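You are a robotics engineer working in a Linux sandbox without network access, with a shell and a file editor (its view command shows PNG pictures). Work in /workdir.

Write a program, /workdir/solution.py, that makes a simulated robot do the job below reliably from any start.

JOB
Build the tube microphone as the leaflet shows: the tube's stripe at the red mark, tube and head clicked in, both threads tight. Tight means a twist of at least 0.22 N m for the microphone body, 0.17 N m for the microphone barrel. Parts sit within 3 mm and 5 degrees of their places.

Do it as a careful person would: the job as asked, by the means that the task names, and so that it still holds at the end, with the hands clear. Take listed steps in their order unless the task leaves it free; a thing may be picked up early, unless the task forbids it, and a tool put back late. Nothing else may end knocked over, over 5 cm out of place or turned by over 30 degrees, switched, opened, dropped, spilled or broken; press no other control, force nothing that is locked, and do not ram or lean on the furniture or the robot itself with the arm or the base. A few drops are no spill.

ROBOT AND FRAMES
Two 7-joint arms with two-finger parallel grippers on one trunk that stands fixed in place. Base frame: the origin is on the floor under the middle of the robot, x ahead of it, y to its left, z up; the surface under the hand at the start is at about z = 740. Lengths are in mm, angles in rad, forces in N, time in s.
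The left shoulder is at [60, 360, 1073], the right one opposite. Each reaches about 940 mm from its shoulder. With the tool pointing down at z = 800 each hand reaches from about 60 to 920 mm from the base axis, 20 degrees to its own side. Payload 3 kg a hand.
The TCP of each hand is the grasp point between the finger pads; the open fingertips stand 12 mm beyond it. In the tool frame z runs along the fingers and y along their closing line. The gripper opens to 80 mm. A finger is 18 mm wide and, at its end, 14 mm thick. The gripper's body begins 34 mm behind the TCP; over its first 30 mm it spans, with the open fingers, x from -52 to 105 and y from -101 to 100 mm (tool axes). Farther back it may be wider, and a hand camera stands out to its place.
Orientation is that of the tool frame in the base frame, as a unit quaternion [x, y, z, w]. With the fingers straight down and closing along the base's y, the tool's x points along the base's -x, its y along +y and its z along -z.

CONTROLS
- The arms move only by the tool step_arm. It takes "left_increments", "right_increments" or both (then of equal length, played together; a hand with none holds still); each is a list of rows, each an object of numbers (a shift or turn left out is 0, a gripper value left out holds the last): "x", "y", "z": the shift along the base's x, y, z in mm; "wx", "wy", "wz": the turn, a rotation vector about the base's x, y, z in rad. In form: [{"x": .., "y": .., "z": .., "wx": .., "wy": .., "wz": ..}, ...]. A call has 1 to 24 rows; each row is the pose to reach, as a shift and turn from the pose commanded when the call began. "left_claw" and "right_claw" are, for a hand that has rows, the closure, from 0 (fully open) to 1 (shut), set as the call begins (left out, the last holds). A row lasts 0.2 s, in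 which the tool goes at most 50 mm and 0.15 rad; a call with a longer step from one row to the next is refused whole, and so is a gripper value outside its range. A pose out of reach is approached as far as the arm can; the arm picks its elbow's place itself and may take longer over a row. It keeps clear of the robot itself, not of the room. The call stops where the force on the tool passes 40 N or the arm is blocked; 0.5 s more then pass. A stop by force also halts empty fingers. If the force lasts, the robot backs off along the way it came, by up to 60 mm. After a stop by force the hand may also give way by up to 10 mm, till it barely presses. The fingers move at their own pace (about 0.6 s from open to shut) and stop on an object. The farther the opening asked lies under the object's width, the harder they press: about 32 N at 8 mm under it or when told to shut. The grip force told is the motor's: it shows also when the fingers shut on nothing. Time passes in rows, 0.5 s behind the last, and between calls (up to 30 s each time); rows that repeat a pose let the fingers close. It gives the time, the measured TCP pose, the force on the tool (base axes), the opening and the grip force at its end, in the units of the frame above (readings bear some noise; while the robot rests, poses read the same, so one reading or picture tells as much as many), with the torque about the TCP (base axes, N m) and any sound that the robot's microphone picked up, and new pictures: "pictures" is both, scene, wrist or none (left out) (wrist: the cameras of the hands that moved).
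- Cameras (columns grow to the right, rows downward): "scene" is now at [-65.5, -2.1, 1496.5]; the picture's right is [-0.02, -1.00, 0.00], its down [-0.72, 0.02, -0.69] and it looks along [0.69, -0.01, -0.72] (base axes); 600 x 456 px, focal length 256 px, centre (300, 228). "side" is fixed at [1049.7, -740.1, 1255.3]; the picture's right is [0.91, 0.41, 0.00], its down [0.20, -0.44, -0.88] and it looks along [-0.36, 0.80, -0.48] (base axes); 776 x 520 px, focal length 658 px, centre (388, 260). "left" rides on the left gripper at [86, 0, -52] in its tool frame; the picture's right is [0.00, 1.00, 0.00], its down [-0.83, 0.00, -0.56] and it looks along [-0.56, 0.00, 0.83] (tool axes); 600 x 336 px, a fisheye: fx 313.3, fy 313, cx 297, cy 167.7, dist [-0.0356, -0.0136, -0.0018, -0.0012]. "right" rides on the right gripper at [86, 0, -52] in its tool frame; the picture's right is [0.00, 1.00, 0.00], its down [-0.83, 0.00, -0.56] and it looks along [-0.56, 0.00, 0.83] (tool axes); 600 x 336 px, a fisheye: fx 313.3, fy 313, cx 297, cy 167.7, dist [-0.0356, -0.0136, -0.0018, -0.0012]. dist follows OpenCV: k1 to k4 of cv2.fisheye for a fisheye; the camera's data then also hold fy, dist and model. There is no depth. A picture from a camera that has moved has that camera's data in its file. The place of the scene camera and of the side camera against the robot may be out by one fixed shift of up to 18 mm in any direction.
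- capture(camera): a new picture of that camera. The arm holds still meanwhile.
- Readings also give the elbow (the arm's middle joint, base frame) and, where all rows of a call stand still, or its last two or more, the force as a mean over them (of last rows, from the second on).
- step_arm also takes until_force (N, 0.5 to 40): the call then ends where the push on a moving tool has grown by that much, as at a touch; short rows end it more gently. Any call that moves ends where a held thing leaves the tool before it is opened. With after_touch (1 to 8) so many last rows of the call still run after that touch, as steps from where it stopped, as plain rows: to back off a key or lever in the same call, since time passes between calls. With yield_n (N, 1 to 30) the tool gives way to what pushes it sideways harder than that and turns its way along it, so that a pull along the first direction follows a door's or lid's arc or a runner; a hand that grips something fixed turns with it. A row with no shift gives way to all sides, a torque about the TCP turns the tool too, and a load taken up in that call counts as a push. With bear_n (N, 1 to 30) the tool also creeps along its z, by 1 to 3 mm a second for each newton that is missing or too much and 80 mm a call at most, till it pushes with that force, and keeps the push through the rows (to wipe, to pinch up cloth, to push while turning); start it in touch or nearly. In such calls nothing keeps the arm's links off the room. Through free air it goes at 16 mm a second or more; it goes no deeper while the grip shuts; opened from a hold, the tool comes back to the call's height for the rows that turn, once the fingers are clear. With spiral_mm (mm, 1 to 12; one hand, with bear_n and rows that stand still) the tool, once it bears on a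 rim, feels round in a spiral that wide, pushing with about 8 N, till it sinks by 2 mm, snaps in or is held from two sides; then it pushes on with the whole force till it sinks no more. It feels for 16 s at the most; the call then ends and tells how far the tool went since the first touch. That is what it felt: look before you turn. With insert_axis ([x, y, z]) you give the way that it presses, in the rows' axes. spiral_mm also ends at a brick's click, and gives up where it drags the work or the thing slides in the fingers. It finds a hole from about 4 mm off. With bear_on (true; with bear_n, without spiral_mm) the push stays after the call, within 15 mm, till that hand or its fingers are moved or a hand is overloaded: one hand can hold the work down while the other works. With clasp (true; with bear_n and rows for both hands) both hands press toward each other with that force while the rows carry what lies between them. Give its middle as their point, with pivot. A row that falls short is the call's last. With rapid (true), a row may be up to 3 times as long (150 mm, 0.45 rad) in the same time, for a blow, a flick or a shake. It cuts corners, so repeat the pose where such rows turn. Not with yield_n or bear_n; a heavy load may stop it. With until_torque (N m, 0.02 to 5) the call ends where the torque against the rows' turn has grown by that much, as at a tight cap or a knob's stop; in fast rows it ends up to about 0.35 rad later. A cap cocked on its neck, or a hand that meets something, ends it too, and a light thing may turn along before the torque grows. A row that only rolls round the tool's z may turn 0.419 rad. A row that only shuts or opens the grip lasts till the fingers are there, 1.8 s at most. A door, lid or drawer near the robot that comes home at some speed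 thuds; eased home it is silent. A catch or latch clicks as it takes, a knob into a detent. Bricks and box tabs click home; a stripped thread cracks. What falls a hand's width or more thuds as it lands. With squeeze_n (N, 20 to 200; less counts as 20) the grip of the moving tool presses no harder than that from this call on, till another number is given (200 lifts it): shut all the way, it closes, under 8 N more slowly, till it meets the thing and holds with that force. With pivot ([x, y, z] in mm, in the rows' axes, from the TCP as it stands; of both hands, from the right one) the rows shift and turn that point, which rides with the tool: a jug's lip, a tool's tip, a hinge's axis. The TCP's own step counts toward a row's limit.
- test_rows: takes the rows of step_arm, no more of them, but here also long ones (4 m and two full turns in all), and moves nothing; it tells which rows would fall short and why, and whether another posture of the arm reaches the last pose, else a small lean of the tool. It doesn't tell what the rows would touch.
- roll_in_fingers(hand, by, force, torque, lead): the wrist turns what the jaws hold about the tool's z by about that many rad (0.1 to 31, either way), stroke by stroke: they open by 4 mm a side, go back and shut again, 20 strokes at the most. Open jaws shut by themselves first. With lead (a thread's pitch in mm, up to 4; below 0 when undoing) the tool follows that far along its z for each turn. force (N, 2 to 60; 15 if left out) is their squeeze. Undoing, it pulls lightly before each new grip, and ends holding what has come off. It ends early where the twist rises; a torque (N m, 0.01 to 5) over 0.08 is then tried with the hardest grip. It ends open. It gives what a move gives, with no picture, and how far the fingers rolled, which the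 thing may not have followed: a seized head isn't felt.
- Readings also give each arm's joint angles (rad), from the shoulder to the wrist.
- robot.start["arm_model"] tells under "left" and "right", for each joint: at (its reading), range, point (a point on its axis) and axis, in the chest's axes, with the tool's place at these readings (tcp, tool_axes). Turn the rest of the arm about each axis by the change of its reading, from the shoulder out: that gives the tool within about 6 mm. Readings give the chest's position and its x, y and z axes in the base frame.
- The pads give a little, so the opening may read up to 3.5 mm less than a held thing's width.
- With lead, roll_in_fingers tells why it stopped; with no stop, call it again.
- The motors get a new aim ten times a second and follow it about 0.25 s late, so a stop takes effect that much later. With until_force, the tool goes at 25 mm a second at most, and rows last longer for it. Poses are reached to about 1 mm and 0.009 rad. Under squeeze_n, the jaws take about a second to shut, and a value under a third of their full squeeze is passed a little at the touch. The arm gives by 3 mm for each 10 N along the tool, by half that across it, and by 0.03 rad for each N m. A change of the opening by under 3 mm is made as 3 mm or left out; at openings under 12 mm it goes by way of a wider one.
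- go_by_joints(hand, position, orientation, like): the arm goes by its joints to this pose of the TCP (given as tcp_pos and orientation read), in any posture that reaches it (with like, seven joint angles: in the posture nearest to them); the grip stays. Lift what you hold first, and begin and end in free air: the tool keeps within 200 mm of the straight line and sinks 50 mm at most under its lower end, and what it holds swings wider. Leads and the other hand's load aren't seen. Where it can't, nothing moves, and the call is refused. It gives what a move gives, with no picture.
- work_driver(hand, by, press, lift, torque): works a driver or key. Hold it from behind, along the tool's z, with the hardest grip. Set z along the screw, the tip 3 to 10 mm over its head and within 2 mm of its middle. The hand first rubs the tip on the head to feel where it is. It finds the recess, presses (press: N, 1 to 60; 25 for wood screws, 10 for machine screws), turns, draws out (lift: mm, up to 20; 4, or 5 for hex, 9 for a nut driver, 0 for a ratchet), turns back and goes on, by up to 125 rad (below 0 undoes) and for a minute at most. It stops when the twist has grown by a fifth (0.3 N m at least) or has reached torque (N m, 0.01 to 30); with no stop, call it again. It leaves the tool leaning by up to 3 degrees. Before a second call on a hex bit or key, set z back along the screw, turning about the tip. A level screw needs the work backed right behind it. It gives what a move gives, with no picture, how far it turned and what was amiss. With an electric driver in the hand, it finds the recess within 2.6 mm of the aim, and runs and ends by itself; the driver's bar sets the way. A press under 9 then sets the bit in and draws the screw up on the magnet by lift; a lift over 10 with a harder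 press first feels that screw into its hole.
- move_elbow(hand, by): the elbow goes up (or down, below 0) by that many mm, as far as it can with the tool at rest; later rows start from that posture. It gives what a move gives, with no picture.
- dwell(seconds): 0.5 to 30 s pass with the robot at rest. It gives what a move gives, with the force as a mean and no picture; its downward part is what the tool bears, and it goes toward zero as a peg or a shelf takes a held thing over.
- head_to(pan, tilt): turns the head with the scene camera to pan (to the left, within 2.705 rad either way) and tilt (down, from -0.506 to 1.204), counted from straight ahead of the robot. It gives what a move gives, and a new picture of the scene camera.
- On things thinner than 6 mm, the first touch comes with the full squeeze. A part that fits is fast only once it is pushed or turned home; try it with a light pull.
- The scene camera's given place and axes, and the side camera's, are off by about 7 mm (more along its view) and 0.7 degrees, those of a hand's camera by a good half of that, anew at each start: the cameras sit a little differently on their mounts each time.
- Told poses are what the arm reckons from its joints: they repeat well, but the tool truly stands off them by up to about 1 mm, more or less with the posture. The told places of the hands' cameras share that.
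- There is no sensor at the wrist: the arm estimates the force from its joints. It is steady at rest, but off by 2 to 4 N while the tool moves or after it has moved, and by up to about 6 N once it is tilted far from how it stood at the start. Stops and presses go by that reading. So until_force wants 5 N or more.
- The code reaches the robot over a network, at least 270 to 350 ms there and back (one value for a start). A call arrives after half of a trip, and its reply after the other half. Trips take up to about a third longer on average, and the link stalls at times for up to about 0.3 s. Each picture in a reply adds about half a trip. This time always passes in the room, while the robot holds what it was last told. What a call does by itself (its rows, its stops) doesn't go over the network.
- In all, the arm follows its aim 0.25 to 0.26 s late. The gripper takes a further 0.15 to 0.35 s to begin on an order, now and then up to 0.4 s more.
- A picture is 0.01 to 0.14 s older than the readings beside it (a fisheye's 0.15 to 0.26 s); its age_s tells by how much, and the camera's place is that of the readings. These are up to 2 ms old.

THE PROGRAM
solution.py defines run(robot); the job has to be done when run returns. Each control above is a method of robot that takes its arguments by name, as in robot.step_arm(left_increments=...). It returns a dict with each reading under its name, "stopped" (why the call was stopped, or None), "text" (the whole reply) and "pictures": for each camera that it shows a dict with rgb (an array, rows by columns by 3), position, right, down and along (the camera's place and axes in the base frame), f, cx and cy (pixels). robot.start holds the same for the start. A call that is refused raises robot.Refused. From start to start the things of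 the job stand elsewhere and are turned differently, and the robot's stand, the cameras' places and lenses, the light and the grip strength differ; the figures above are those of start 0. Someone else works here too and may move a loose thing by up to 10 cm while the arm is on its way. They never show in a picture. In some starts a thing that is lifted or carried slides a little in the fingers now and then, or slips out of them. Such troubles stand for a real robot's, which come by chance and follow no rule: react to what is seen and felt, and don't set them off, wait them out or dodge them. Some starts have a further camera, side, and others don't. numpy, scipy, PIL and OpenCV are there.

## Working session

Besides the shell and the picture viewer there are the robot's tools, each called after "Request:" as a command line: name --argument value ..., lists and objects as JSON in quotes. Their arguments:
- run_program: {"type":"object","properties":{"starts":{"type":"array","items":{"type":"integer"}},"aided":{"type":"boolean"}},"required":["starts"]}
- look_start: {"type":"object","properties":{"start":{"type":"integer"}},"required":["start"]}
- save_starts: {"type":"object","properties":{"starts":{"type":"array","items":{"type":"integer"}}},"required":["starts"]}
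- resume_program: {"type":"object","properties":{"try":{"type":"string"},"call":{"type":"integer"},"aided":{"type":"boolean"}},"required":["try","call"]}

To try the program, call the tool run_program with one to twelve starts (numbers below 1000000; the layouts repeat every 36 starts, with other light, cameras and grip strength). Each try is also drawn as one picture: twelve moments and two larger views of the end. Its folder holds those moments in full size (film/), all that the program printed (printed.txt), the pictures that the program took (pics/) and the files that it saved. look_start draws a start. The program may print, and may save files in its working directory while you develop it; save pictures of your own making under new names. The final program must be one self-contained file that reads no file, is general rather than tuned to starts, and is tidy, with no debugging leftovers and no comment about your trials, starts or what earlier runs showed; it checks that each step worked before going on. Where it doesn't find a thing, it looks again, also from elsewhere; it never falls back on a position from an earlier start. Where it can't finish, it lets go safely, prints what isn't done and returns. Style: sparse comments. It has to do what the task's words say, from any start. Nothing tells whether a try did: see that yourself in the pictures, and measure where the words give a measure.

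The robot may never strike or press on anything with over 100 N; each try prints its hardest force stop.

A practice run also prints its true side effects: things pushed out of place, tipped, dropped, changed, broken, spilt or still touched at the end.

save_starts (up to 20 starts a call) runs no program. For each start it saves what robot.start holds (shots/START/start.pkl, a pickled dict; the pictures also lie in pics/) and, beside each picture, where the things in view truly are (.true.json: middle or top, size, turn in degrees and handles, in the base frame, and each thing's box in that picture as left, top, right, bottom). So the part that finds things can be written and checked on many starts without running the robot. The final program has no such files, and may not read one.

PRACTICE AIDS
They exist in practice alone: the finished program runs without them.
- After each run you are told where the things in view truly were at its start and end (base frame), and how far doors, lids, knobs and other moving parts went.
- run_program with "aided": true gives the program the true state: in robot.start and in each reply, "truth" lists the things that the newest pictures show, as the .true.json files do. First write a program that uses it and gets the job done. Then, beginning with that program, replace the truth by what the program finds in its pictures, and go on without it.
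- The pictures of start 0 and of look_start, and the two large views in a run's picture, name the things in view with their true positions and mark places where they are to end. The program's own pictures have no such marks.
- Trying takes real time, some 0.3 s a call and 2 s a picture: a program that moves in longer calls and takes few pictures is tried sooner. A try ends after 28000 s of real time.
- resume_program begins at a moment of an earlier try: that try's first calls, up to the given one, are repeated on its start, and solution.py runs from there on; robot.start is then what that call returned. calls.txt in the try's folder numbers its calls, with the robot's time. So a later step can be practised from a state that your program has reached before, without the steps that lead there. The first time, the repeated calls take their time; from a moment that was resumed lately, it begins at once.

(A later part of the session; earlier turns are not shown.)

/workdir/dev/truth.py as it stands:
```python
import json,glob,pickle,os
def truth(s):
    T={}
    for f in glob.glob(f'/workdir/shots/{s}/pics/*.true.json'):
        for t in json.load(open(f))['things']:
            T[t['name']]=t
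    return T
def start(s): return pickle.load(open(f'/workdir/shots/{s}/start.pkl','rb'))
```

```bash
cd /workdir/dev; cat z_debug.py main.py main_r.py resume.sh lg.sh sv.py Tcp.py ED.py all.sh
```

```text
# ================================================================ DEBUG (dev only)
import pickle, time, re, copy
np.set_printoptions(precision=2, suppress=True, linewidth=200)
DBG = dict(n=0, views=[], log=None, truth={}, t0=time.time())
def dlog(*a):
    if DBG['log'] is None: DBG['log'] = open('log.txt', 'w')
    print(f"[{DBG['n']}]", *a, file=DBG['log'], flush=True)
_call = Rig.call
def _dcall(self, control, **k):
    try: r = _call(self, control, **k)
    except Refusal as e:
        dlog('REFUSED', e, k.get('hand'), np.array(k.get('like', 0)), 'from', self.joints(k.get('hand', 'left'))); DBG['refused'] = DBG.get('refused', 0) + 1; raise
    DBG['n'] += 1
    hand = k.get('hand') or k.get('camera') or ('left' if 'left_increments' in k else 'right')
    opts = {a: (round(b, 2) if isinstance(b, float) else b) for a, b in k.items() if not a.endswith('increments') and a not in ('position', 'like', 'orientation', 'hand', 'camera') and (a, b) != ('squeeze_n', 200)}
    rows = k.get(hand + '_increments')
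    way = np.array([rows[-1].get(c, 0) for c in ('x', 'y', 'z', 'wx', 'wy', 'wz')]) if rows else ''
    extra = [l for l in r['text'].split('\n') if not re.match(r'(left_|right_|time_s|chest|head pan)', l)] if control != 'capture' else []
    g = self.reading
    if not DBG.get('quiet') or r['stopped']: dlog(f"t{g['time_s']:.0f}", control, hand, way, opts, '->', np.array(g[hand + '_tcp_pos']), 'F', np.array(g[hand + '_ft_force']), 'M', np.array(g[hand + '_moment']), 'w', g[hand + '_grip_width'], g[hand + '_finger_force'], re.sub(r"\w+ joints allow[^]]*]|the commanded pose.*|stops so far: \d+, the hardest at \d+ N", '', ' '.join(extra)))
    for t in r.get('truth', ()):
        DBG['truth'][t['name']] = t
    return r
Rig.call = _dcall
_look = Rig.look
def _dlook(self, hand):
    v = _look(self, hand)
    v.n, v.fits = DBG['n'], []
    DBG['views'].append(dict(n=v.n, hand=hand, picture=v.picture, mount=v.mount, opening=v.opening, cast=v.cast, fits=v.fits,
                             things=dict(self.things), held=dict(self.held), at=dict(self.at), truth=dict(DBG['truth'])))
    return v
Rig.look = _dlook
_fit = fit
def fit(shape, T, views, freedom, frame=None, others=()):
    R, share = _fit(shape, T, views, freedom, frame, others)
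    axes = np.eye(3) if frame is None else frame[:3, :3]
    if len(views) == 1 and hasattr(views[0], 'fits'):
        name = next((n for n, s in SHAPES.items() if s is shape), 'group')
        v = views[0]
        v.fits.append((name, R, share, v.project(put(R, visible_outline(v, shape, R, others)[0])), __import__('sys')._getframe(1).f_code.co_name))
        if v.fits[-1][-1] != 'settle' and __import__('sys')._getframe(3).f_code.co_name != '<lambda>' and (v.fits[-1][-1] != '<lambda>' or freedom[4] + freedom[5] < 0.05):
            dlog('   fit', name, v.fits[-1][-1], f'{share:.2f}', 'at', R[:3, 3], 'moved', (R[:3, 3] - T[:3, 3]) @ axes, np.degrees(rotvec(R[:3, :3] @ T[:3, :3].T) @ axes))
    return R, share
def _wrap(cls, name, show=lambda self, r, a: ''):
    f = getattr(cls, name)
    def g(self, *a, **k):
        r = f(self, *a, **k)
        dlog('  ', name, *[x for x in a if isinstance(x, str)], show(self, r, a))
        return r
    setattr(cls, name, g)
_P = lambda T: f"{T[:3, 3]} hd {np.degrees(bearing(T[:, 2 if T[2, 2] < .99 else 0])):.0f} tilt {np.degrees(np.arccos(np.clip(T[2, 2], -1, 1))):.0f}"
_wrap(Search, 'best', lambda s, r, a: f'{s.name} q {r[1]:.2f} {_P(r[0])}')
_wrap(Scout, 'spot', lambda s, r, a: f'{r} {_P(s.things[a[0]])}')
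_wrap(Hands, 'choose', lambda s, r, a: r and f'{r.hand} w{r.grasp.width} cost {r.grasp.cost:.2f}')
_stripe = stripe_in
def stripe_in(p):
    r = _stripe(p); dlog('   stripe', np.degrees(r[0]).round(1), round(r[1], 2), [(round(np.degrees(a)), round(float(b), 2)) for a, b in (peak(x.filled(0)) for x in p)]); return r
_swing = swing_in
def swing_in(views, name, *a):
    r = _swing(views, name, *a); r and dlog('   swing_in', name, r); return r
def TR(name):
    t = DBG['truth'].get({'foot':'microphone foot','washer':'shock washer','ring':'tube damper ring','body':'microphone body','tube':'microphone tube','barrel':'microphone barrel','head':'capsule head','shield':'pop shield'}[name])
    return t and f"TRUE {name} {t['centre']} yaw {t['yaw']} tilt {t['tilt']} z {t['foot_top_z']}"
def checkpoint(job, tag):
    dlog('CHECKPOINT', tag)
    pickle.dump({k: v for k, v in job.__dict__.items() if k not in ('robot', 'reading', 'fences')} | dict(n=DBG['n'], fence_ends=[b.ends for b in job.fences], reading={k: v for k, v in job.reading.items() if k != 'pictures'}, arms=None, model={k: job.reading.get(k) for k in ('arm_model', 'chest position')}), open(f'cp_{DBG["n"]}_{tag}.pkl', 'wb'))
def restore(robot, cls, blob):
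    import base64
    st = pickle.loads(base64.b64decode(blob))
    robot.start.update({k: v for k, v in st['model'].items() if k not in robot.start})
    job = cls(robot); DBG['n'] = st.pop('n')
    job.fences = [Box(*e) for e in st.pop('fence_ends')]
    for k in ('arms', 'model', 'reading'): st.pop(k)
    job.__dict__.update(st)
    return job
def dump():
    for d in DBG['views']:
        d['picture'] = dict(d['picture'])
        d['picture']['rgb'] = cv2.imencode('.png', d['picture']['rgb'])[1]
    pickle.dump(DBG['views'], open('views.pkl', 'wb'))
    print('calls', DBG['n'], 'real', round(time.time() - DBG['t0']))

_wrap(Builder, 'height', lambda s, r, a: f'{s.held[a[0]][0]} {r:.1f}')
_wrap(Builder, 'stands_at', lambda s, r, a: f'{r:.1f} {TR(a[0])}')
_wrap(Planner, 'foot_course', lambda s, r, a: f'{_P(s.things["foot"])} -> ' + str([([d is drag for d in DRAGS].index(True), len(way) - 1, _P(way[-1])) for drag, way in r]))
_wrap(Hands, 'push_clear'); _wrap(Hands, 'put_down'); _wrap(Hands, 'hand_over')
_tw = Builder.twist
def _twist(self, hand):
    DBG['quiet'] = True; r = _tw(self, hand); DBG['quiet'] = False; DBG.setdefault('tw', []).append(r); return r
Builder.twist = _twist
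_wrap(Builder, 'tighten', lambda s, r, a: f"{r} {DBG.pop('tw')}")
_persist = Builder.persist
def _dpersist(self, name, *a):
    checkpoint(self, name); r = _persist(self, name, *a); dlog('DONE', name, r, TR(name)); return r
_wrap(Scout, 'sight_work', lambda s, r, a: f"{_P(s.things['foot'])} {TR('foot')}")
_wrap(Hands, 'check_load', lambda s, r, a: f"{s.held[a[0]][0]} at {inv(s.held[a[0]][1])[:3, 3]} z {s.held[a[0]][1][:3, 2]} {TR(s.held[a[0]][0])}")
_wrap(Builder, 'pluck_ring', lambda s, r, a: r)
Builder.persist = _dpersist
_print = print
def print(*a, **k):
    e = __import__('sys').exception()
    if 'file' not in k and e and not isinstance(e, Trouble): a += (__import__('traceback').format_exc(),)
    if 'file' not in k: dlog('PRINT', *a); _print(f"[{DBG['n']}]", *a)
    else: _print(*a, **k)
_run = run
def run(robot):
    try: _run(robot)
    finally: dump()
def run(robot):
    job = restore(robot, Builder, BLOB); DBG['n'] = 461
    try:
        del job.things['shield']
        job.at = {h: job.told(h) for h in HANDS}
        job.regroup('shield', False)
        job.persist('shield', lambda: job.add('shield'), 4); job.withdraw()
    finally: dump()
#!/bin/bash
# usage: resume.sh main.py checkpoint.pkl
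cd /workdir; dev/build.sh $1; echo "BLOB='$(base64 -w0 $2)'" >> solution.py
#!/bin/bash
# lg.sh run [from] [to] : short log
d=$(ls -d /workdir/runs/*$1 | tail -1)
awk -F'[][]' -v a=${2:-0} -v b=${3:-99999} '$2>=a && $2<=b' $d/log.txt | grep -v "go_by_joints.*[0-9] *$" | grep -v "step_arm.*{} ->.*[0-9] *$" | grep -v "capture" | grep -v " choose " | sed -E 's/ M \[[^]]*\]//; s/\[0\. 0\. 0\. 0\. 0\. 0\.\] //; s/the force on the tool changed by as much as was asked/felt/; s/ +/ /g' | cut -c1-${W:-330}
"""sv.py run_dir n1 n2 ... : show logged views with fits. n:x0,y0,x1,y1 crops"""
exec(open('/workdir/dev/dv.py').read())
def load(run):
    run=sorted(glob.glob(f'/workdir/runs/*{run}'))[-1]; out={}
    for d in pickle.load(open(run+'/views.pkl','rb')):
        d['picture']['rgb']=cv2.imdecode(d['picture']['rgb'],1)
        v=View(d['picture'],d['mount']); v.tool=v.told@inv(CAMERA); v.blockers=[(v.tool,hand_solid(d['opening']))]
        v.__dict__.update({k:d[k] for k in('n','hand','opening','cast','fits','things','held','at','truth')}); out[d['n']]=v
    return out
def show(v,box=None,s=1,fits=True,gamma=0.7):
    im=(255*(v.picture['rgb'][...,::-1]/255)**gamma).astype('uint8')
    x0,y0,x1,y1=box or (0,0,*v.size)
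    im=cv2.resize(im[y0:y1,x0:x1],None,fx=s,fy=s,interpolation=cv2.INTER_CUBIC)
    last={}
    for f in v.fits if fits else ():
        k=f[0],f[4]
        if f[4]!='settle' or k not in last or f[2]>last[k][2]: last[k]=f
    for i,f in enumerate(last.values()):
        for u in f[3]: cv2.circle(im,tuple(int(k) for k in ((u-(x0,y0)+.5)*s-.5)*16),10,[(0,255,255),(255,0,255),(255,255,0)][i%3],-1,cv2.LINE_AA,4)
    return im
if __name__=='__main__':
    os.system('rm -f /tmp/a.png')
    ims=[];lab=[];box=None;s=1;cols=2;fits=True
    for a in sys.argv[1:]:
        if a.startswith('r'): V=load('start'+a[1:] if '_' not in a else a[1:])
        elif a.startswith('b'): box=tuple(map(int,a[1:].split(','))) if a[1:] else None
        elif a.startswith('s'): s=float(a[1:])
        elif a.startswith('c'): cols=int(a[1:])
        elif a=='n': fits=not fits
        else: ims.append(show(V[int(a)],box,s,fits)); lab.append(a)
    mont(ims,cols,labels=lab)
exec(open('/workdir/dev/off.py').read().split("if __name__")[0]); exec(open('/workdir/dev/top.py').read())
def cp(run,tag,cls=None):
    f=glob.glob(f'/workdir/runs/*{run}/cp_*_{tag}.pkl')[-1]; st=pickle.load(open(f,'rb'))
    r=R(); r.start=start(int(run.split('start')[1])%36); j=(cls or Builder)(r)
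    j.fences=[Box(*e) for e in st.pop('fence_ends')]; rd=st.pop('reading')
    for k in('arms','model','n'): st.pop(k)
    j.__dict__.update(st); j.reading.update(rd); return j
def sub(path, old, new):
    s=open(path).read()
    assert s.count(old)==1, (path, old, s.count(old))
    open(path,'w').write(s.replace(old,new))
def span(path, a, b, new):
    s=open(path).read(); i=s.index(a); j=s.index(b,i) if b else len(s)
    open(path,'w').write(s[:i]+new+s[j:])
#!/bin/bash
# all.sh script [starts...]
f=$1; shift; L=("$@"); [ ${#L[@]} = 0 ] && L=($(seq 0 35))
printf '%s\n' "${L[@]}" | OMP_NUM_THREADS=1 OPENBLAS_NUM_THREADS=1 xargs -P2 -n2 python3 $f | sort -n -s
```

```bash
cd /workdir/dev; W=220 ./lg.sh 043_start232 215 345 | grep -v " fit " | head -150
```

```text
[216] t536 step_arm right [ 0. 0. -21. 0. 0. 0.] {'until_force': 7} -> [690.8 -67. 870.2] F [ 2. -0.7 -0.1] w 25.4 27.1 stopped in row 5 (right hand): felt; 
[216] height right tube 9.7
[217] t539 step_arm right {'bear_n': 10, 'spiral_mm': 3, 'insert_axis': [0, 0, -1]} -> [689.7 -67.5 858.7] F [ 0.2 -1.1 1.9] w 25.4 28.4 the right tool went since the first touch: [-0.7, -0.3, -11.3] stopped in row 3 (ri
[217] height right tube -1.8
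[218] t543 step_arm right [ 0. 0. -12.7 0. 0. 0. ] {'until_force': 24} -> [690.1 -68. 857.5] F [-1.6 -2.6 0.6] w 25.4 28.2 heard: snap stopped in row 14 (right hand): felt; 
[219] t545 step_arm right {'right_claw': 0.48} -> [691.2 -67.7 857.2] F [ 0.4 -1.1 -1. ] w 41.5 0.0 
[221] sight_work [701.87 -95.92 739.79] hd -71 tilt 0 TRUE foot [701.0, -95.0, 762.0] yaw -71.0 tilt 0 z [740.0, 785.0]
[221] stands_at tube 0.0 TRUE tube [691.0, -67.0, 843.0] yaw -174.0 tilt 0 z [807.0, 879.0]
[221] DONE tube True TRUE tube [691.0, -67.0, 843.0] yaw -174.0 tilt 0 z [807.0, 879.0]
[221] CHECKPOINT ring
[224] t557 step_arm left {'left_claw': 0.31} -> [ 400.4 519.5 1130.1] F [-0.8 -0.4 -0.7] w 54.6 0.1 
[228] spot ring True [758.81 328.31 740. ] hd -0 tilt 0
[231] spot ring True [758.48 327.9 740. ] hd -0 tilt 0
[235] t574 step_arm left [ -0. 0. -25. 0. 0. 0.] {'until_force': 12} -> [758.9 326.5 753.3] F [-0.3 -0.9 0.6] w 54.6 0.1 
[236] t576 step_arm left {'left_claw': 0.58} -> [758.9 326.4 753.5] F [-0.1 -0.9 0.6] w 34.7 2.9 
[240] check_load left ring at [ 0. 0. 13.] z [-0. 0. -1.] TRUE ring [692.0, -66.0, 916.0] yaw 96.0 tilt 0 z [910.0, 922.0]
[240] sight_work [701.87 -94.07 739.77] hd -71 tilt 0 TRUE foot [701.0, -95.0, 762.0] yaw -71.0 tilt 0 z [740.0, 785.0]
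[242] check_load left ring at [ 0. 0. 13.] z [-0. 0. -1.] TRUE ring [690.0, -68.0, 896.0] yaw 96.0 tilt 0 z [890.0, 902.0]
[242] sight_work [701.95 -93.56 739.71] hd -71 tilt 0 TRUE foot [701.0, -95.0, 762.0] yaw -71.0 tilt 0 z [740.0, 785.0]
[244] check_load left ring at [ 0. 0. 13.] z [-0. 0. -1.] TRUE ring [691.0, -66.0, 890.0] yaw 96.0 tilt 0 z [884.0, 896.0]
[244] sight_work [702.11 -93.35 739.74] hd -71 tilt 0 TRUE foot [701.0, -95.0, 762.0] yaw -71.0 tilt 0 z [740.0, 785.0]
[246] t592 step_arm left [ 0. 0. -17. 0. 0. 0.] {'until_force': 7} -> [691.1 -65.9 879.5] F [-0.9 -1.2 2.4] w 37.5 12.2 
[246] height left ring 29.7
[246] height left ring 29.7
[247] t593 step_arm left {'left_claw': 0.37} -> [691.3 -65.5 879.5] F [-0.5 -1.3 1.2] w 50.5 0.1 
[249] sight_work [701.93 -93.12 739.78] hd -71 tilt 0 TRUE foot [701.0, -95.0, 762.0] yaw -71.0 tilt 0 z [740.0, 785.0]
[249] stands_at ring 3.4 TRUE ring [691.0, -67.0, 844.0] yaw 96.0 tilt 0 z [838.0, 850.0]
[249] DONE ring True TRUE ring [691.0, -67.0, 844.0] yaw 96.0 tilt 0 z [838.0, 850.0]
[249] CHECKPOINT barrel
[252] t607 step_arm right {'right_claw': 0.15} -> [ 399.9 -520.1 1129.8] F [ 0.2 -1.7 -1.4] w 68.5 0.0 
[256] best barrel q 0.36 [593.2 131.66 766.72] hd -69 tilt 90
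[256] spot barrel True [593.2 131.66 766.72] hd -69 tilt 90
[260] t630 step_arm left {'left_claw': 0.15} -> [ 400.1 520.4 1130.3] F [-0.3 0.4 -0.9] w 68.5 0.1 
[263] best barrel q 0.22 [612.29 83.99 766.23] hd 111 tilt 90
[263] spot barrel True [591.16 138.97 766.69] hd -69 tilt 90
[266] best barrel q 0.18 [606.58 98.69 766.41] hd 111 tilt 90
[266] best barrel q 0.19 [570.41 195.22 766.37] hd -70 tilt 90
[266] spot barrel True [591.24 138.61 766.84] hd -69 tilt 90
[270] t664 step_arm left [ -0.05 0.1 -25. 0. 0. 0. ] {'until_force': 12} -> [601.3 113.1 767.3] F [-1.6 -0.6 0.2] w 68.5 0.0 
[271] t666 step_arm left {'left_claw': 0.5} -> [601.2 113.2 766.9] F [-1.7 -0.3 0.2] w 51.5 28.7 
[275] check_load left barrel at [-0.18 0.16 26.79] z [-1. 0. 0.] TRUE barrel [704.0, 224.0, 830.0] yaw 77.0 tilt 135 z [772.0, 889.0]
[283] t691 step_arm right [ 8.46 15.52 -17.68 0. 0. 0. ] {'until_force': 12} -> [688.9 198. 858.4] F [ 1.7 -0.8 -1.5] w 68.5 0.1 
[284] t693 step_arm right {'right_claw': 0.5} -> [689. 197.9 858.3] F [ 1.6 -1. -1.8] w 52.1 28.1 
[285] t695 step_arm left {'left_claw': 0.0} -> [706.9 231.1 824.3] F [0.4 3.3 0.1] w 80.0 0.0 
[286] hand_over left 
[287] check_load right barrel at [ 0.03 -0.08 75.92] z [ 0. 0. -1.] TRUE barrel [703.0, 224.0, 829.0] yaw 77.0 tilt 135 z [771.0, 888.0]
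[295] check_load right barrel at [ 0.57 -0.17 76.45] z [-0.01 0. -1. ] TRUE barrel [692.0, -63.0, 944.0] yaw 78.0 tilt 179 z [892.0, 996.0]
[295] sight_work [701.4 -96.73 739.85] hd -71 tilt 0 TRUE foot [701.0, -95.0, 762.0] yaw -71.0 tilt 0 z [740.0, 785.0]
[298] PRINT Trouble with the barrel: the right arm fell short.
[302] t729 step_arm left {'left_claw': 0.15} -> [ 400.6 519.7 1129.8] F [-0.1 0.4 -0.1] w 67.9 0.1 
[303] check_load right barrel at [ 0.07 -0.15 75.97] z [-0.01 0. -1. ] TRUE barrel [704.0, 225.0, 831.0] yaw 77.0 tilt 135 z [773.0, 890.0]
[315] check_load right barrel at [-0.36 -0.04 75.56] z [-0.01 0. -1. ] TRUE barrel [692.0, -67.0, 944.0] yaw 93.0 tilt 180 z [892.0, 997.0]
[315] sight_work [701.47 -97.63 739.88] hd -71 tilt 0 TRUE foot [701.0, -95.0, 762.0] yaw -71.0 tilt 0 z [740.0, 785.0]
[318] PRINT Trouble with the barrel: the right arm fell short.
[319] check_load right barrel at [-0.34 -0.01 75.51] z [-0.01 0. -1. ] TRUE barrel [692.0, -67.0, 930.0] yaw 93.0 tilt 180 z [878.0, 982.0]
[322] t766 step_arm right [ 0.51 -0.47 -68.61 0. -0. -0. ] {'until_force': 6} -> [620.1 89.8 833.2] F [ 3.8 -1.3 0.6] w 52.1 28.3 stopped in row 16 (right hand): felt; 
[323] t767 step_arm right [ 0.21 0.23 -20.81 0. -0. 0. ] {'until_force': 18} -> [620.2 89.7 833. ] F [ 2.3 -0.6 -0.8] w 52.1 28.2 stopped in row 4 (right hand): felt; 
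[324] t769 step_arm right {'right_claw': 0.15} -> [620.1 89.7 833.1] F [ 2.1 -0.3 -0.8] w 67.9 0.0 
[325] put_down right 
[327] best barrel q 0.18 [611.48 97.31 740. ] hd -0 tilt 0
[327] best barrel q 0.20 [618.04 101.45 740. ] hd 0 tilt 0
[327] spot barrel False [620. 90. 740.] hd -60 tilt 0
[327] PRINT Trouble with the barrel: the barrel isn't where it was.
```

```bash
cd /workdir/dev; cat ../runs/*043_start232/printed.txt | head -40; ls ../runs/*043_start232; grep -n "barrel" ../runs/*043_start232/log.txt | head -60 | cut -c1-220
```

```text
[298] Trouble with the barrel: the right arm fell short.
[318] Trouble with the barrel: the right arm fell short.
[327] Trouble with the barrel: the barrel isn't where it was.
[411] Trouble with the barrel: no hand can take the barrel.
[443] Trouble with the barrel: no hand can take the barrel.
[473] Trouble with the barrel: no hand can take the barrel.
[528] Trouble with the barrel: no hand can take the barrel.
[580] Trouble with the barrel: no hand can take the barrel.
[580] Stopped: the barrel couldn't be put in place.
[584] Not fitted: barrel, head, shield.
[584] calls 584 real 1847
calls.txt
cp_107_body.pkl
cp_148_tube.pkl
cp_221_ring.pkl
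cp_249_barrel.pkl
cp_29_foot.pkl
cp_79_washer.pkl
film
film.png
log.txt
pics
printed.txt
solution.py
views.pkl
29:[24]    best barrel q 0.58 [640.98   7.34 763.49] hd 114 tilt 90
42:[29]    choose barrel right w52 cost 0.00
57:[29]    choose barrel left w52 cost 0.00
68:[29]    choose barrel left w52 cost 0.00
79:[29]    choose barrel left w52 cost 0.00
90:[29]    choose barrel left w52 cost 0.00
100:[29]    choose barrel left w52 cost 0.00
111:[29]    choose barrel left w52 cost 0.00
122:[29]    choose barrel left w52 cost 0.00
133:[29]    choose barrel left w52 cost 0.00
144:[29]    choose barrel left w52 cost 0.00
155:[29]    choose barrel left w52 cost 0.00
166:[29]    choose barrel left w52 cost 0.00
177:[29]    choose barrel left w52 cost 0.00
188:[29]    choose barrel left w52 cost 0.00
199:[29]    choose barrel left w52 cost 0.00
210:[29]    choose barrel left w52 cost 0.00
221:[29]    choose barrel left w52 cost 0.00
232:[29]    choose barrel left w52 cost 0.00
243:[29]    choose barrel left w52 cost 0.00
254:[29]    choose barrel left w52 cost 0.00
265:[29]    choose barrel left w52 cost 0.00
275:[29]    choose barrel right w52 cost 0.15
286:[29]    choose barrel left w52 cost 0.00
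297:[29]    choose barrel left w52 cost 0.00
309:[29]    choose barrel left w52 cost 0.00
375:[79]    choose barrel right w52 cost 0.00
389:[79]    choose barrel right w52 cost 0.15
400:[79]    choose barrel left w52 cost 0.00
412:[79]    choose barrel left w52 cost 0.15
422:[79]    choose barrel None
423:[79]    choose barrel left w52 cost 0.00
434:[79]    choose barrel left w52 cost 0.00
445:[79]    choose barrel left w52 cost 0.00
455:[79]    choose barrel right w52 cost 0.00
466:[79]    choose barrel left w52 cost 0.00
477:[79]    choose barrel left w52 cost 0.00
489:[79]    choose barrel left w52 cost 0.15
500:[79]    choose barrel left w52 cost 0.00
512:[79]    choose barrel left w52 cost 0.00
523:[79]    choose barrel left w52 cost 0.00
534:[79]    choose barrel left w52 cost 0.00
546:[79]    choose barrel left w52 cost 0.00
557:[79]    choose barrel left w52 cost 0.00
568:[79]    choose barrel left w52 cost 0.00
580:[79]    choose barrel left w52 cost 0.00
591:[79]    choose barrel left w52 cost 0.00
602:[79]    choose barrel left w52 cost 0.00
614:[79]    choose barrel left w52 cost 0.00
626:[79]    choose barrel left w52 cost 0.00
638:[79]    choose barrel left w52 cost 0.00
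649:[79]    choose barrel left w52 cost 0.00
659:[79]    choose barrel left w52 cost 0.00
670:[79]    choose barrel left w52 cost 0.00
681:[79]    choose barrel left w52 cost 0.00
692:[79]    choose barrel left w52 cost 0.00
703:[79]    choose barrel left w52 cost 0.00
715:[79]    choose barrel left w52 cost 0.00
727:[79]    choose barrel left w52 cost 0.00
1015:[249] CHECKPOINT barrel
```

```bash
cd /workdir/dev; W=260 ./lg.sh 043_start232 249 300; python3 sv.py r043_start232 c2 s1.3 256 263 266 275 279 281; grep -n "^\[29[5-8]\]" ../runs/*043_start232/log.txt | cut -c1-400
```

```text
[249] fit group <lambda> 0.53 at [701.93 -93.12 739.78] moved [-0.27 -0.1 -0.22] [-0. 0. 0.11]
[249] sight_work [701.93 -93.12 739.78] hd -71 tilt 0 TRUE foot [701.0, -95.0, 762.0] yaw -71.0 tilt 0 z [740.0, 785.0]
[249] fit ring <genexpr> 0.65 at [691.54 -64.56 837.69] moved [ 0.27 -0.34 0.41] [ 0.05 0.04 -0. ]
[249] fit ring <genexpr> 0.79 at [692.71 -64.07 840.66] moved [ 1.44 0.16 -0.62] [-0.08 0.13 0. ]
[249] fit ring <genexpr> 0.75 at [693.33 -63.49 842.77] moved [ 2.07 0.74 -2.52] [-0.11 0.21 -0. ]
[249] stands_at ring 3.4 TRUE ring [691.0, -67.0, 844.0] yaw 96.0 tilt 0 z [838.0, 850.0]
[249] DONE ring True TRUE ring [691.0, -67.0, 844.0] yaw 96.0 tilt 0 z [838.0, 850.0]
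[249] CHECKPOINT barrel
[252] t607 step_arm right {'right_claw': 0.15} -> [ 399.9 -520.1 1129.8] F [ 0.2 -1.7 -1.4] w 68.5 0.0 
[256] best barrel q 0.36 [593.2 131.66 766.72] hd -69 tilt 90
[256] spot barrel True [593.2 131.66 766.72] hd -69 tilt 90
[260] t630 step_arm left {'left_claw': 0.15} -> [ 400.1 520.4 1130.3] F [-0.3 0.4 -0.9] w 68.5 0.1 
[263] best barrel q 0.22 [612.29 83.99 766.23] hd 111 tilt 90
[263] spot barrel True [591.16 138.97 766.69] hd -69 tilt 90
[266] best barrel q 0.18 [606.58 98.69 766.41] hd 111 tilt 90
[266] best barrel q 0.19 [570.41 195.22 766.37] hd -70 tilt 90
[266] spot barrel True [591.24 138.61 766.84] hd -69 tilt 90
[270] t664 step_arm left [ -0.05 0.1 -25. 0. 0. 0. ] {'until_force': 12} -> [601.3 113.1 767.3] F [-1.6 -0.6 0.2] w 68.5 0.0 
[271] t666 step_arm left {'left_claw': 0.5} -> [601.2 113.2 766.9] F [-1.7 -0.3 0.2] w 51.5 28.7 
[275] fit barrel check_load 0.36 at [715.95 248.82 805.32] moved [ 0.79 -0.16 0.18] [-0. 0. -0.]
[275] check_load left barrel at [-0.18 0.16 26.79] z [-1. 0. 0.] TRUE barrel [704.0, 224.0, 830.0] yaw 77.0 tilt 135 z [772.0, 889.0]
[278] fit barrel held_in 0.59 at [714.92 244.97 804.59] moved [-2.23 0.93 3.25] [ 0. 0.03 -0. ]
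[278] fit barrel held_in 0.16 at [705.88 227.66 795.53] moved [2.8 1.25 1. ] [ 0. -1.09 -0. ]
[278] fit barrel held_in 0.12 at [710.99 231.27 798.57] moved [ 0.41 4.02 -1.82] [ 0. 0.73 -0. ]
[278] fit barrel held_in 0.15 at [712.94 238.12 798.94] moved [ 1.61 2.46 -2.92] [-0. 4.36 0. ]
[278] fit barrel held_in 0.28 at [715.11 245.14 800.41] moved [ 3.08 1.02 -4.37] [ 0. 8.28 -0. ]
[278] fit barrel held_in 0.31 at [715.11 245.21 801.58] moved [ 0.68 0.98 -0.14] [-0. -0.19 0. ]
[278] fit barrel held_in 0.59 at [714.92 244.97 804.59] moved [-2.23 0.93 3.25] [ 0. 0.03 -0. ]
[278] fit barrel held_in 0.52 at [715.35 246.15 804.68] moved [-0.92 0.75 7.64] [ -0. -10.16 -0. ]
[278] fit barrel held_in 0.12 at [719.13 253.3 814. ] moved [-0.21 0.66 0.45] [ 0. -4.07 0. ]
[278] fit barrel held_in 0.27 at [719.7 255.63 819.45] moved [ 0.11 0.06 -0.34] [-0. -0.02 -0. ]
[278] fit barrel held_in 0.19 at [717.69 257.27 821.52] moved [ 2.41 -2.49 1.97] [ 0. -1.76 0. ]
[278] fit barrel held_in 0.17 at [717.83 257.36 829.27] moved [ 1.21 -2.41 -0.27] [-0. -8.33 0. ]
[278] fit barrel held_in 0.59 at [714.92 244.97 804.59] moved [-2.23 0.93 3.25] [ 0. 0.03 -0. ]
[280] fit barrel held_in 0.56 at [715.04 245.19 804.17] moved [-1.76 0.93 3.38] [-0. -0.14 -0. ]
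[280] fit barrel held_in 0.22 at [704.9 226.22 797.03] moved [0.51 1.08 1.16] [ 0. -2.27 -0. ]
[280] fit barrel held_in 0.20 at [710.76 228.54 797.65] moved [-0.71 5.12 0.61] [ 0. -0.55 0. ]
[280] fit barrel held_in 0.12 at [712.68 237.82 796.04] moved [ 3.37 2.37 -0.59] [0. 0.17 0. ]
[280] fit barrel held_in 0.28 at [715.56 245.06 799.75] moved [ 3.64 1.45 -4. ] [ 0. 7.92 -0. ]
[280] fit barrel held_in 0.30 at [716.19 247.23 801.34] moved [ 2.47 0.97 -1.59] [-0. 4.93 0. ]
[280] fit barrel held_in 0.56 at [715.04 245.19 804.17] moved [-1.76 0.93 3.38] [-0. -0.14 -0. ]
[280] fit barrel held_in 0.40 at [716.16 247.7 804.13] moved [0.71 0.71 6.8 ] [-0. -7.75 -0. ]
[280] fit barrel held_in 0.10 at [719.6 253.67 813.81] moved [0.31 0.9 0.2 ] [ 0. -3.33 0. ]
[280] fit barrel held_in 0.14 at [721.03 255.99 819.63] moved [ 0.66 1.05 -1.14] [-0. -3.43 -0. ]
[280] fit barrel held_in 0.11 at [718.37 255.89 824.17] moved [-0.08 -1.24 0.71] [-0. -8.01 0. ]
[280] fit barrel held_in 0.10 at [719.53 255.99 830.06] moved [ 0.38 -0.26 -0.55] [-0. -5.56 -0. ]
[280] fit barrel held_in 0.56 at [715.04 245.19 804.17] moved [-1.76 0.93 3.38] [-0. -0.14 -0. ]
[283] t691 step_arm right [ 8.46 15.52 -17.68 0. 0. 0. ] {'until_force': 12} -> [688.9 198. 858.4] F [ 1.7 -0.8 -1.5] w 68.5 0.1 
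[284] t693 step_arm right {'right_claw': 0.5} -> [689. 197.9 858.3] F [ 1.6 -1. -1.8] w 52.1 28.1 
[285] t695 step_arm left {'left_claw': 0.0} -> [706.9 231.1 824.3] F [0.4 3.3 0.1] w 80.0 0.0 
[286] hand_over left 
[287] fit barrel check_load 0.64 at [714.64 244.81 804.02] moved [-0.03 -0.08 -0.08] [ 0. -0. -0.]
[287] check_load right barrel at [ 0.03 -0.08 75.92] z [ 0. 0. -1.] TRUE barrel [703.0, 224.0, 829.0] yaw 77.0 tilt 135 z [771.0, 888.0]
[289] fit barrel held_in 0.45 at [714.04 247.85 803.59] moved [1.6 2.21 1.9 ] [-0. 0.59 0. ]
[289] fit barrel held_in 0.30 at [760.92 192.98 828.67] moved [-1.95 0.92 0.88] [-0. 0.45 -0. ]
[289] fit barrel held_in 0.28 at [754.85 199.05 828.46] moved [-3.14 2.57 -9.14] [-0. -6.84 -0. ]
[289] fit barrel held_in 0.24 at [744.02 215.95 816.54] moved [ 2.87 1.23 -3.64] [-0. -0.66 -0. ]
[289] fit barrel held_in 0.23 at [736.73 226.35 810.32] moved [ 0.96 0.98 -2.52] [ 0. -0.62 0. ]
[289] fit barrel held_in 0.17 at [723.63 237.96 805.49] moved [ 3.54 0.52 -0.81] [-0. 1.48 -0. ]
[289] fit barrel held_in 0.45 at [714.04 247.85 803.59] moved [1.6 2.21 1.9 ] [-0. 0.59 0. ]
[289] fit barrel held_in 0.37 at [713.48 247.36 803.75] moved [-13.22 1.83 2.81] [ 0. -10.55 -0. ]
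[289] fit barrel held_in 0.21 at [683.26 254.79 811.11] moved [ 2.38 1.57 -3.53] [-0. 1.77 0. ]
[289] fit barrel held_in 0.20 at [668.83 256.4 819.06] moved [ 2.51 3.34 -5.79] [-0. 2.99 0. ]
[289] fit barrel held_in 0.24 at [662.81 252.83 821.33] moved [-5.49 0.67 -1.86] [-0. -2.69 0. ]
[289] fit barrel held_in 0.20 at [653.31 249.17 826.01] moved [-8.31 -1.52 1.22] [ 0. -2.33 0. ]
[289] fit barrel held_in 0.45 at [714.04 247.85 803.59] moved [1.6 2.21 1.9 ] [-0. 0.59 0. ]
[295] fit barrel check_load 0.69 at [692.23 -63.32 908.93] moved [-0.53 -0.09 0.54] [ 0. -0. -0.]
[295] check_load right barrel at [ 0.57 -0.17 76.45] z [-0.01 0. -1. ] TRUE barrel [692.0, -63.0, 944.0] yaw 78.0 tilt 179 z [892.0, 996.0]
[295] fit group <lambda> 0.61 at [701.4 -96.73 739.85] moved [ 3.24 -1.68 -0.15] [ 0. -0. -0.31]
[295] sight_work [701.4 -96.73 739.85] hd -71 tilt 0 TRUE foot [701.0, -95.0, 762.0] yaw -71.0 tilt 0 z [740.0, 785.0]
[298] PRINT Trouble with the barrel: the right arm fell short.
1114:[295] t715 capture right  {} -> [691.6 -64.2 985.4] F [ 1.9  0.5 -2.9] M [0.06 0.21 0.17] w 52.1 27.7 
1115:[295]    fit barrel check_load 0.69 at [692.23 -63.32 908.93] moved [-0.53 -0.09  0.54] [ 0. -0. -0.]
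1116:[295]    check_load right barrel at [ 0.57 -0.17 76.45] z [-0.01  0.   -1.  ] TRUE barrel [692.0, -63.0, 944.0] yaw 78.0 tilt 179 z [892.0, 996.0]
1117:[295]    fit group <lambda> 0.61 at [701.4  -96.73 739.85] moved [ 3.24 -1.68 -0.15] [ 0.   -0.   -0.31]
1118:[295]    sight_work [701.4  -96.73 739.85] hd -71 tilt 0 TRUE foot [701.0, -95.0, 762.0] yaw -71.0 tilt 0 z [740.0, 785.0]
1119:[296] t718 step_arm right [ -0.72  -3.61 -17.59  -0.     0.    -0.01] {} -> [691.1 -66.5 971.4] F [-0.7 -1.8  4.1] M [0.08 0.23 0.05] w 52.1 27.8 
1120:[297] t719 step_arm right [-0.22 -1.31 -3.59  0.   -0.    0.  ] {} -> [691.1 -67.7 971.2] F [ 0.3 -2.7 10.8] M [-0.06  0.32  0.09] w 52.1 27.5 
1121:[298] t720 step_arm right [-0.22 -0.11 -3.39 -0.   -0.    0.  ] {} -> [690.8 -67.3 971.2] F [-0.3 -0.5 15.6] M [0.06 0.62 0.06] w 52.1 27.9 
1122:[298] PRINT Trouble with the barrel: the right arm fell short.Traceback (most recent call last):
  File "/workdir/dev/sv.py", line 30, in <module>
    else: ims.append(show(V[int(a)],box,s,fits)); lab.append(a)
                          ~^^^^^^^^
KeyError: 279
```

View /tmp/a.png

```text
The path /tmp/a.png does not exist. Please provide a valid path.
```

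```bash
cd /workdir/dev; python3 sv.py r043_start232 c2 s1.3 256 263 266 275 278 289
```

```text
(no output)
```

View /tmp/a.png

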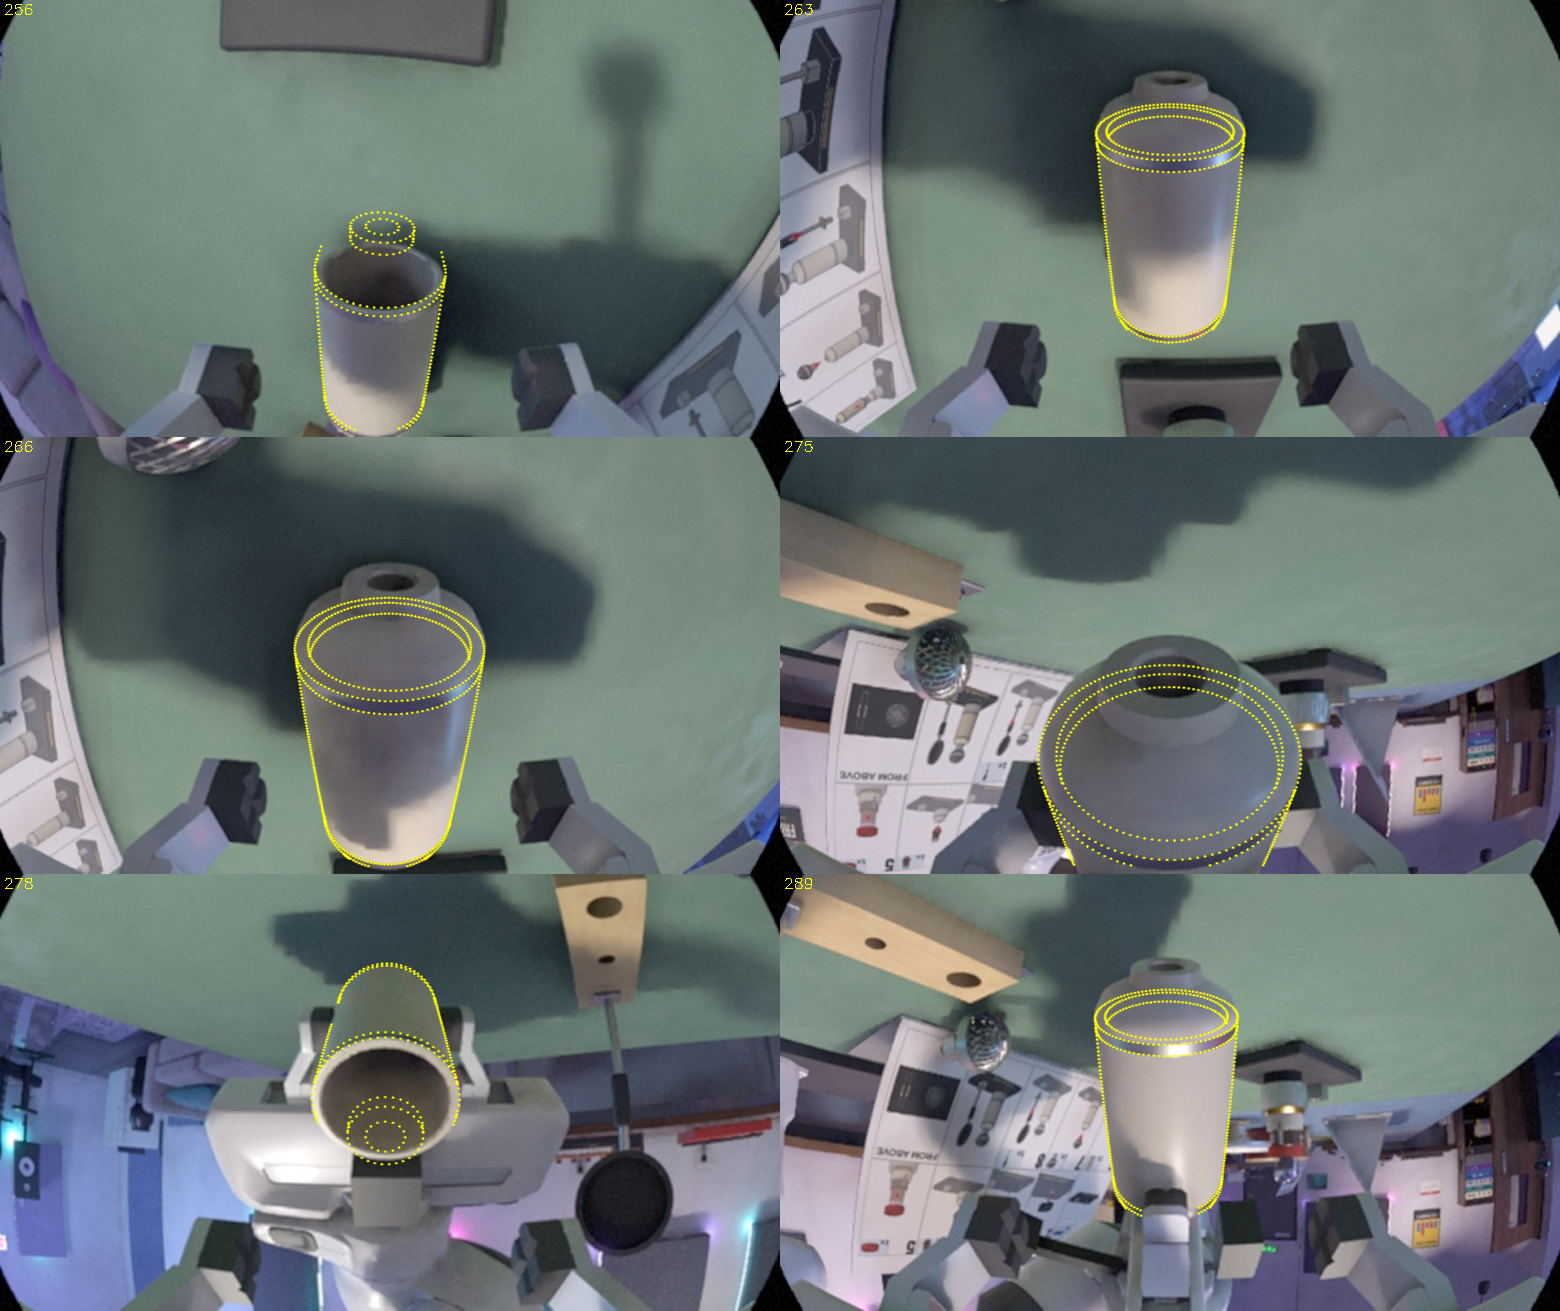

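```bash
cd /workdir/dev; ls ../runs | sed 's/_start.*//' | sort | uniq -c | tail -22; cat dv.py off.py | head -80; cat Tsw2.py
```

```text
      8 022
      1 023
      1 024
      1 025
      1 026
      1 027
      1 028
      1 029
      1 030
      1 031
      1 032
      1 033
      1 034
      1 035
      1 036
      1 037
     12 038
      1 039
     12 040
     12 041
      1 042
     12 043
import sys,glob,pickle,json,os
sys.path.insert(0,'/workdir/dev')
from mont import *
from truth import truth,start
for _f in sorted(glob.glob('/workdir/dev/[a-y]_*.py')): exec(compile(open(_f).read(),_f,'exec'))
np.set_printoptions(precision=2,suppress=True,linewidth=170)
def draw(v,things,s=3,box=None,gamma=0.6,others=()):
    im=(255*(v.picture['rgb'][...,::-1]/255)**gamma).astype('uint8')
    uvs=[v.project(put(T,visible_outline(v,sh,T,others)[0])) for T,sh in things]
    if box is None: x0,y0,x1,y1=0,0,*v.size
    elif isinstance(box,int):
        c=v.project(things[0][0][:3,3]) if not len(uvs[0]) else (uvs[0].min(0)+uvs[0].max(0))/2
        x0=int(np.clip(c[0]-box/2,0,v.size[0]-box)); y0=int(np.clip(c[1]-box/2,0,v.size[1]-box)); x1,y1=x0+box,y0+box
    else: x0,y0,x1,y1=box
    im=cv2.resize(im[y0:y1,x0:x1],None,fx=s,fy=s,interpolation=cv2.INTER_CUBIC)
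    for uv in uvs:
        for u in uv: cv2.circle(im,tuple(int(k) for k in ((u-(x0,y0)+.5)*s-.5)*16),12,(0,255,255),-1,cv2.LINE_AA,4)
    return im
from scipy.optimize import minimize
d2r=np.radians
def survey_views(start_no):
    f=sorted(glob.glob(f'/workdir/runs/*start{start_no}/survey.pkl'))[-1]
    V={'left':[],'right':[],'scene':[]}
    for h,p,o in pickle.load(open(f,'rb')):
        v=View(p); v.hand=h
        if h!='scene': v.tool=v.told@inv(CAMERA); v.blockers=[(v.tool,hand_solid(o))]; v.opening=o
        V[h].append(v)
    return V
def tpose(t,dyaw=0): return shift(t['centre'][0],t['centre'][1],740)@spin(Z,d2r(t['yaw']+dyaw))
def edge_score(shape,T,views,w=0.6):
    s=[]
    for v in views:
        p,n=visible_outline(v,shape,T)
        if len(p):
            uv=v.project(put(T,p)); s.append(np.sqrt(np.minimum(contrast(sample(v.logs,uv+w*n)-sample(v.logs,uv-w*n)),0.3)))
    return np.concatenate(s).mean() if s else 0
def tune(make,params,items,span=2.0,rounds=2,keys=None):
    """items: [[T,views,freedom]]"""
    params=dict(params)
    for r in range(rounds):
        for k in keys or params:
            xs=params[k]+np.linspace(-span,span,13)
            sc=np.array([np.mean([edge_score(make(**{**params,k:x}),T,vs) for T,vs,_ in items]) for x in xs])
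            i=int(np.clip(sc.argmax(),1,11)); den=sc[i-1]+sc[i+1]-2*sc[i]
            params[k]=round(float(xs[i]+np.clip((sc[i-1]-sc[i+1])/(2*den-1e-12),-1,1)*(xs[1]-xs[0])),2)
        for it in items: it[0]=fit(make(**params),it[0],it[1],it[2])[0]
        span*=0.5
    return params
def triang(obs):
    """obs: [(view,(u,v))]"""
    from scipy.optimize import least_squares
    r=least_squares(lambda p:np.concatenate([v.project(p)-uv for v,uv in obs]),obs[0][0].eye+200*obs[0][0].T[:3,2]); return r.x,abs(r.fun).max()
NAMES={'foot':'microphone foot','washer':'shock washer','ring':'tube damper ring','body':'microphone body','tube':'microphone tube','barrel':'microphone barrel','head':'capsule head','shield':'pop shield','leaflet':'leaflet'}
FLAT=[20,20,1e-3,1e-5,1e-5,1]
def close_views(s):
    f=sorted(glob.glob(f'/workdir/runs/*start{s}/close.pkl'))[-1]; out=[]
    for n,h,p,o,t in pickle.load(open(f,'rb')):
        v=View(p); v.hand=h; v.tool=v.told@inv(CAMERA); v.blockers=[(v.tool,hand_solid(o))]; v.opening=o; v.part={b:a for a,b in NAMES.items()}[n]; v.t=t; out.append(v)
    return out
def lie(x,y,z,heading,tilt): return shift(x,y,z)@spin(Z,heading)@spin(Y,tilt)
def true_poses(s,V):
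    t=full_truth(s); P={}
    for n in('foot','washer','ring','leaflet'):
        if NAMES[n] in t: P[n]=tpose(t[NAMES[n]])
    P['body']=tpose(t[NAMES['body']],-90); P['shield']=tpose(t[NAMES['shield']])@shift(z=2); P['rack']=P['shield']@shift(-62,0,-2)@spin(Z,np.pi)
    for n,mid,dy in(('tube',22,-61),('barrel',52,180),('head',-11,180)):
        k=t[NAMES[n]]; hs=[d2r(k['yaw']+dy)] if k['tilt'] in(90,96) else np.arange(0,6.28,.1)
        c=[lie(*k['centre'],h,d2r(k['tilt']))@shift(z=-mid) for h in hs]
        P[n]=max(c,key=lambda T:edge_score(SHAPES[n],T,V,1.)) if len(c)>1 else c[0]
    return P
def full_truth(s):
    t=dict(truth(s%36))
    if glob.glob(f'/workdir/runs/*start{s}/close.pkl'):
        for k,x in pickle.load(open(sorted(glob.glob(f'/workdir/runs/*start{s}/close.pkl'))[-1],'rb'))[0][4].items(): t.setdefault(k,x)
    return t
exec(open('/workdir/dev/dv.py').read())
import time
class R:
    Refused=Exception
def world(s):
exec(open('/workdir/dev/sv.py').read().split("if __name__")[0])
for run in sys.argv[1:]:
    V=load(run); out=[]
    for n,v in V.items():
        f=[f for f in v.fits if f[4]=='held_in']
        if not f or not v.held: continue
        holder=OTHER[v.hand]
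        if holder not in v.held: continue
        name,grip=v.held[holder]
        if grip[2,2]<-0.7: continue
        v.holder=v.at[holder]; v.blockers.append((v.holder,hand_solid(SIDE_GRIP[name][1])))
        sh=np.array([held_in(v,name,spin(Y,s)@grip)[1] for s in np.arange(-7,8)/5])
        k=(sh+0.12*(np.arange(15)==7)).argmax()
        if sh[7]<0.6: out.append(f"{n} {name} s0 {sh[7]:.2f} other {np.delete(sh,[6,7,8]).max():.2f}"+(f" SWING {(k-7)/5} {sh}" if k!=7 else ''))
    print(run,*out,sep='\n   ',flush=True)
```

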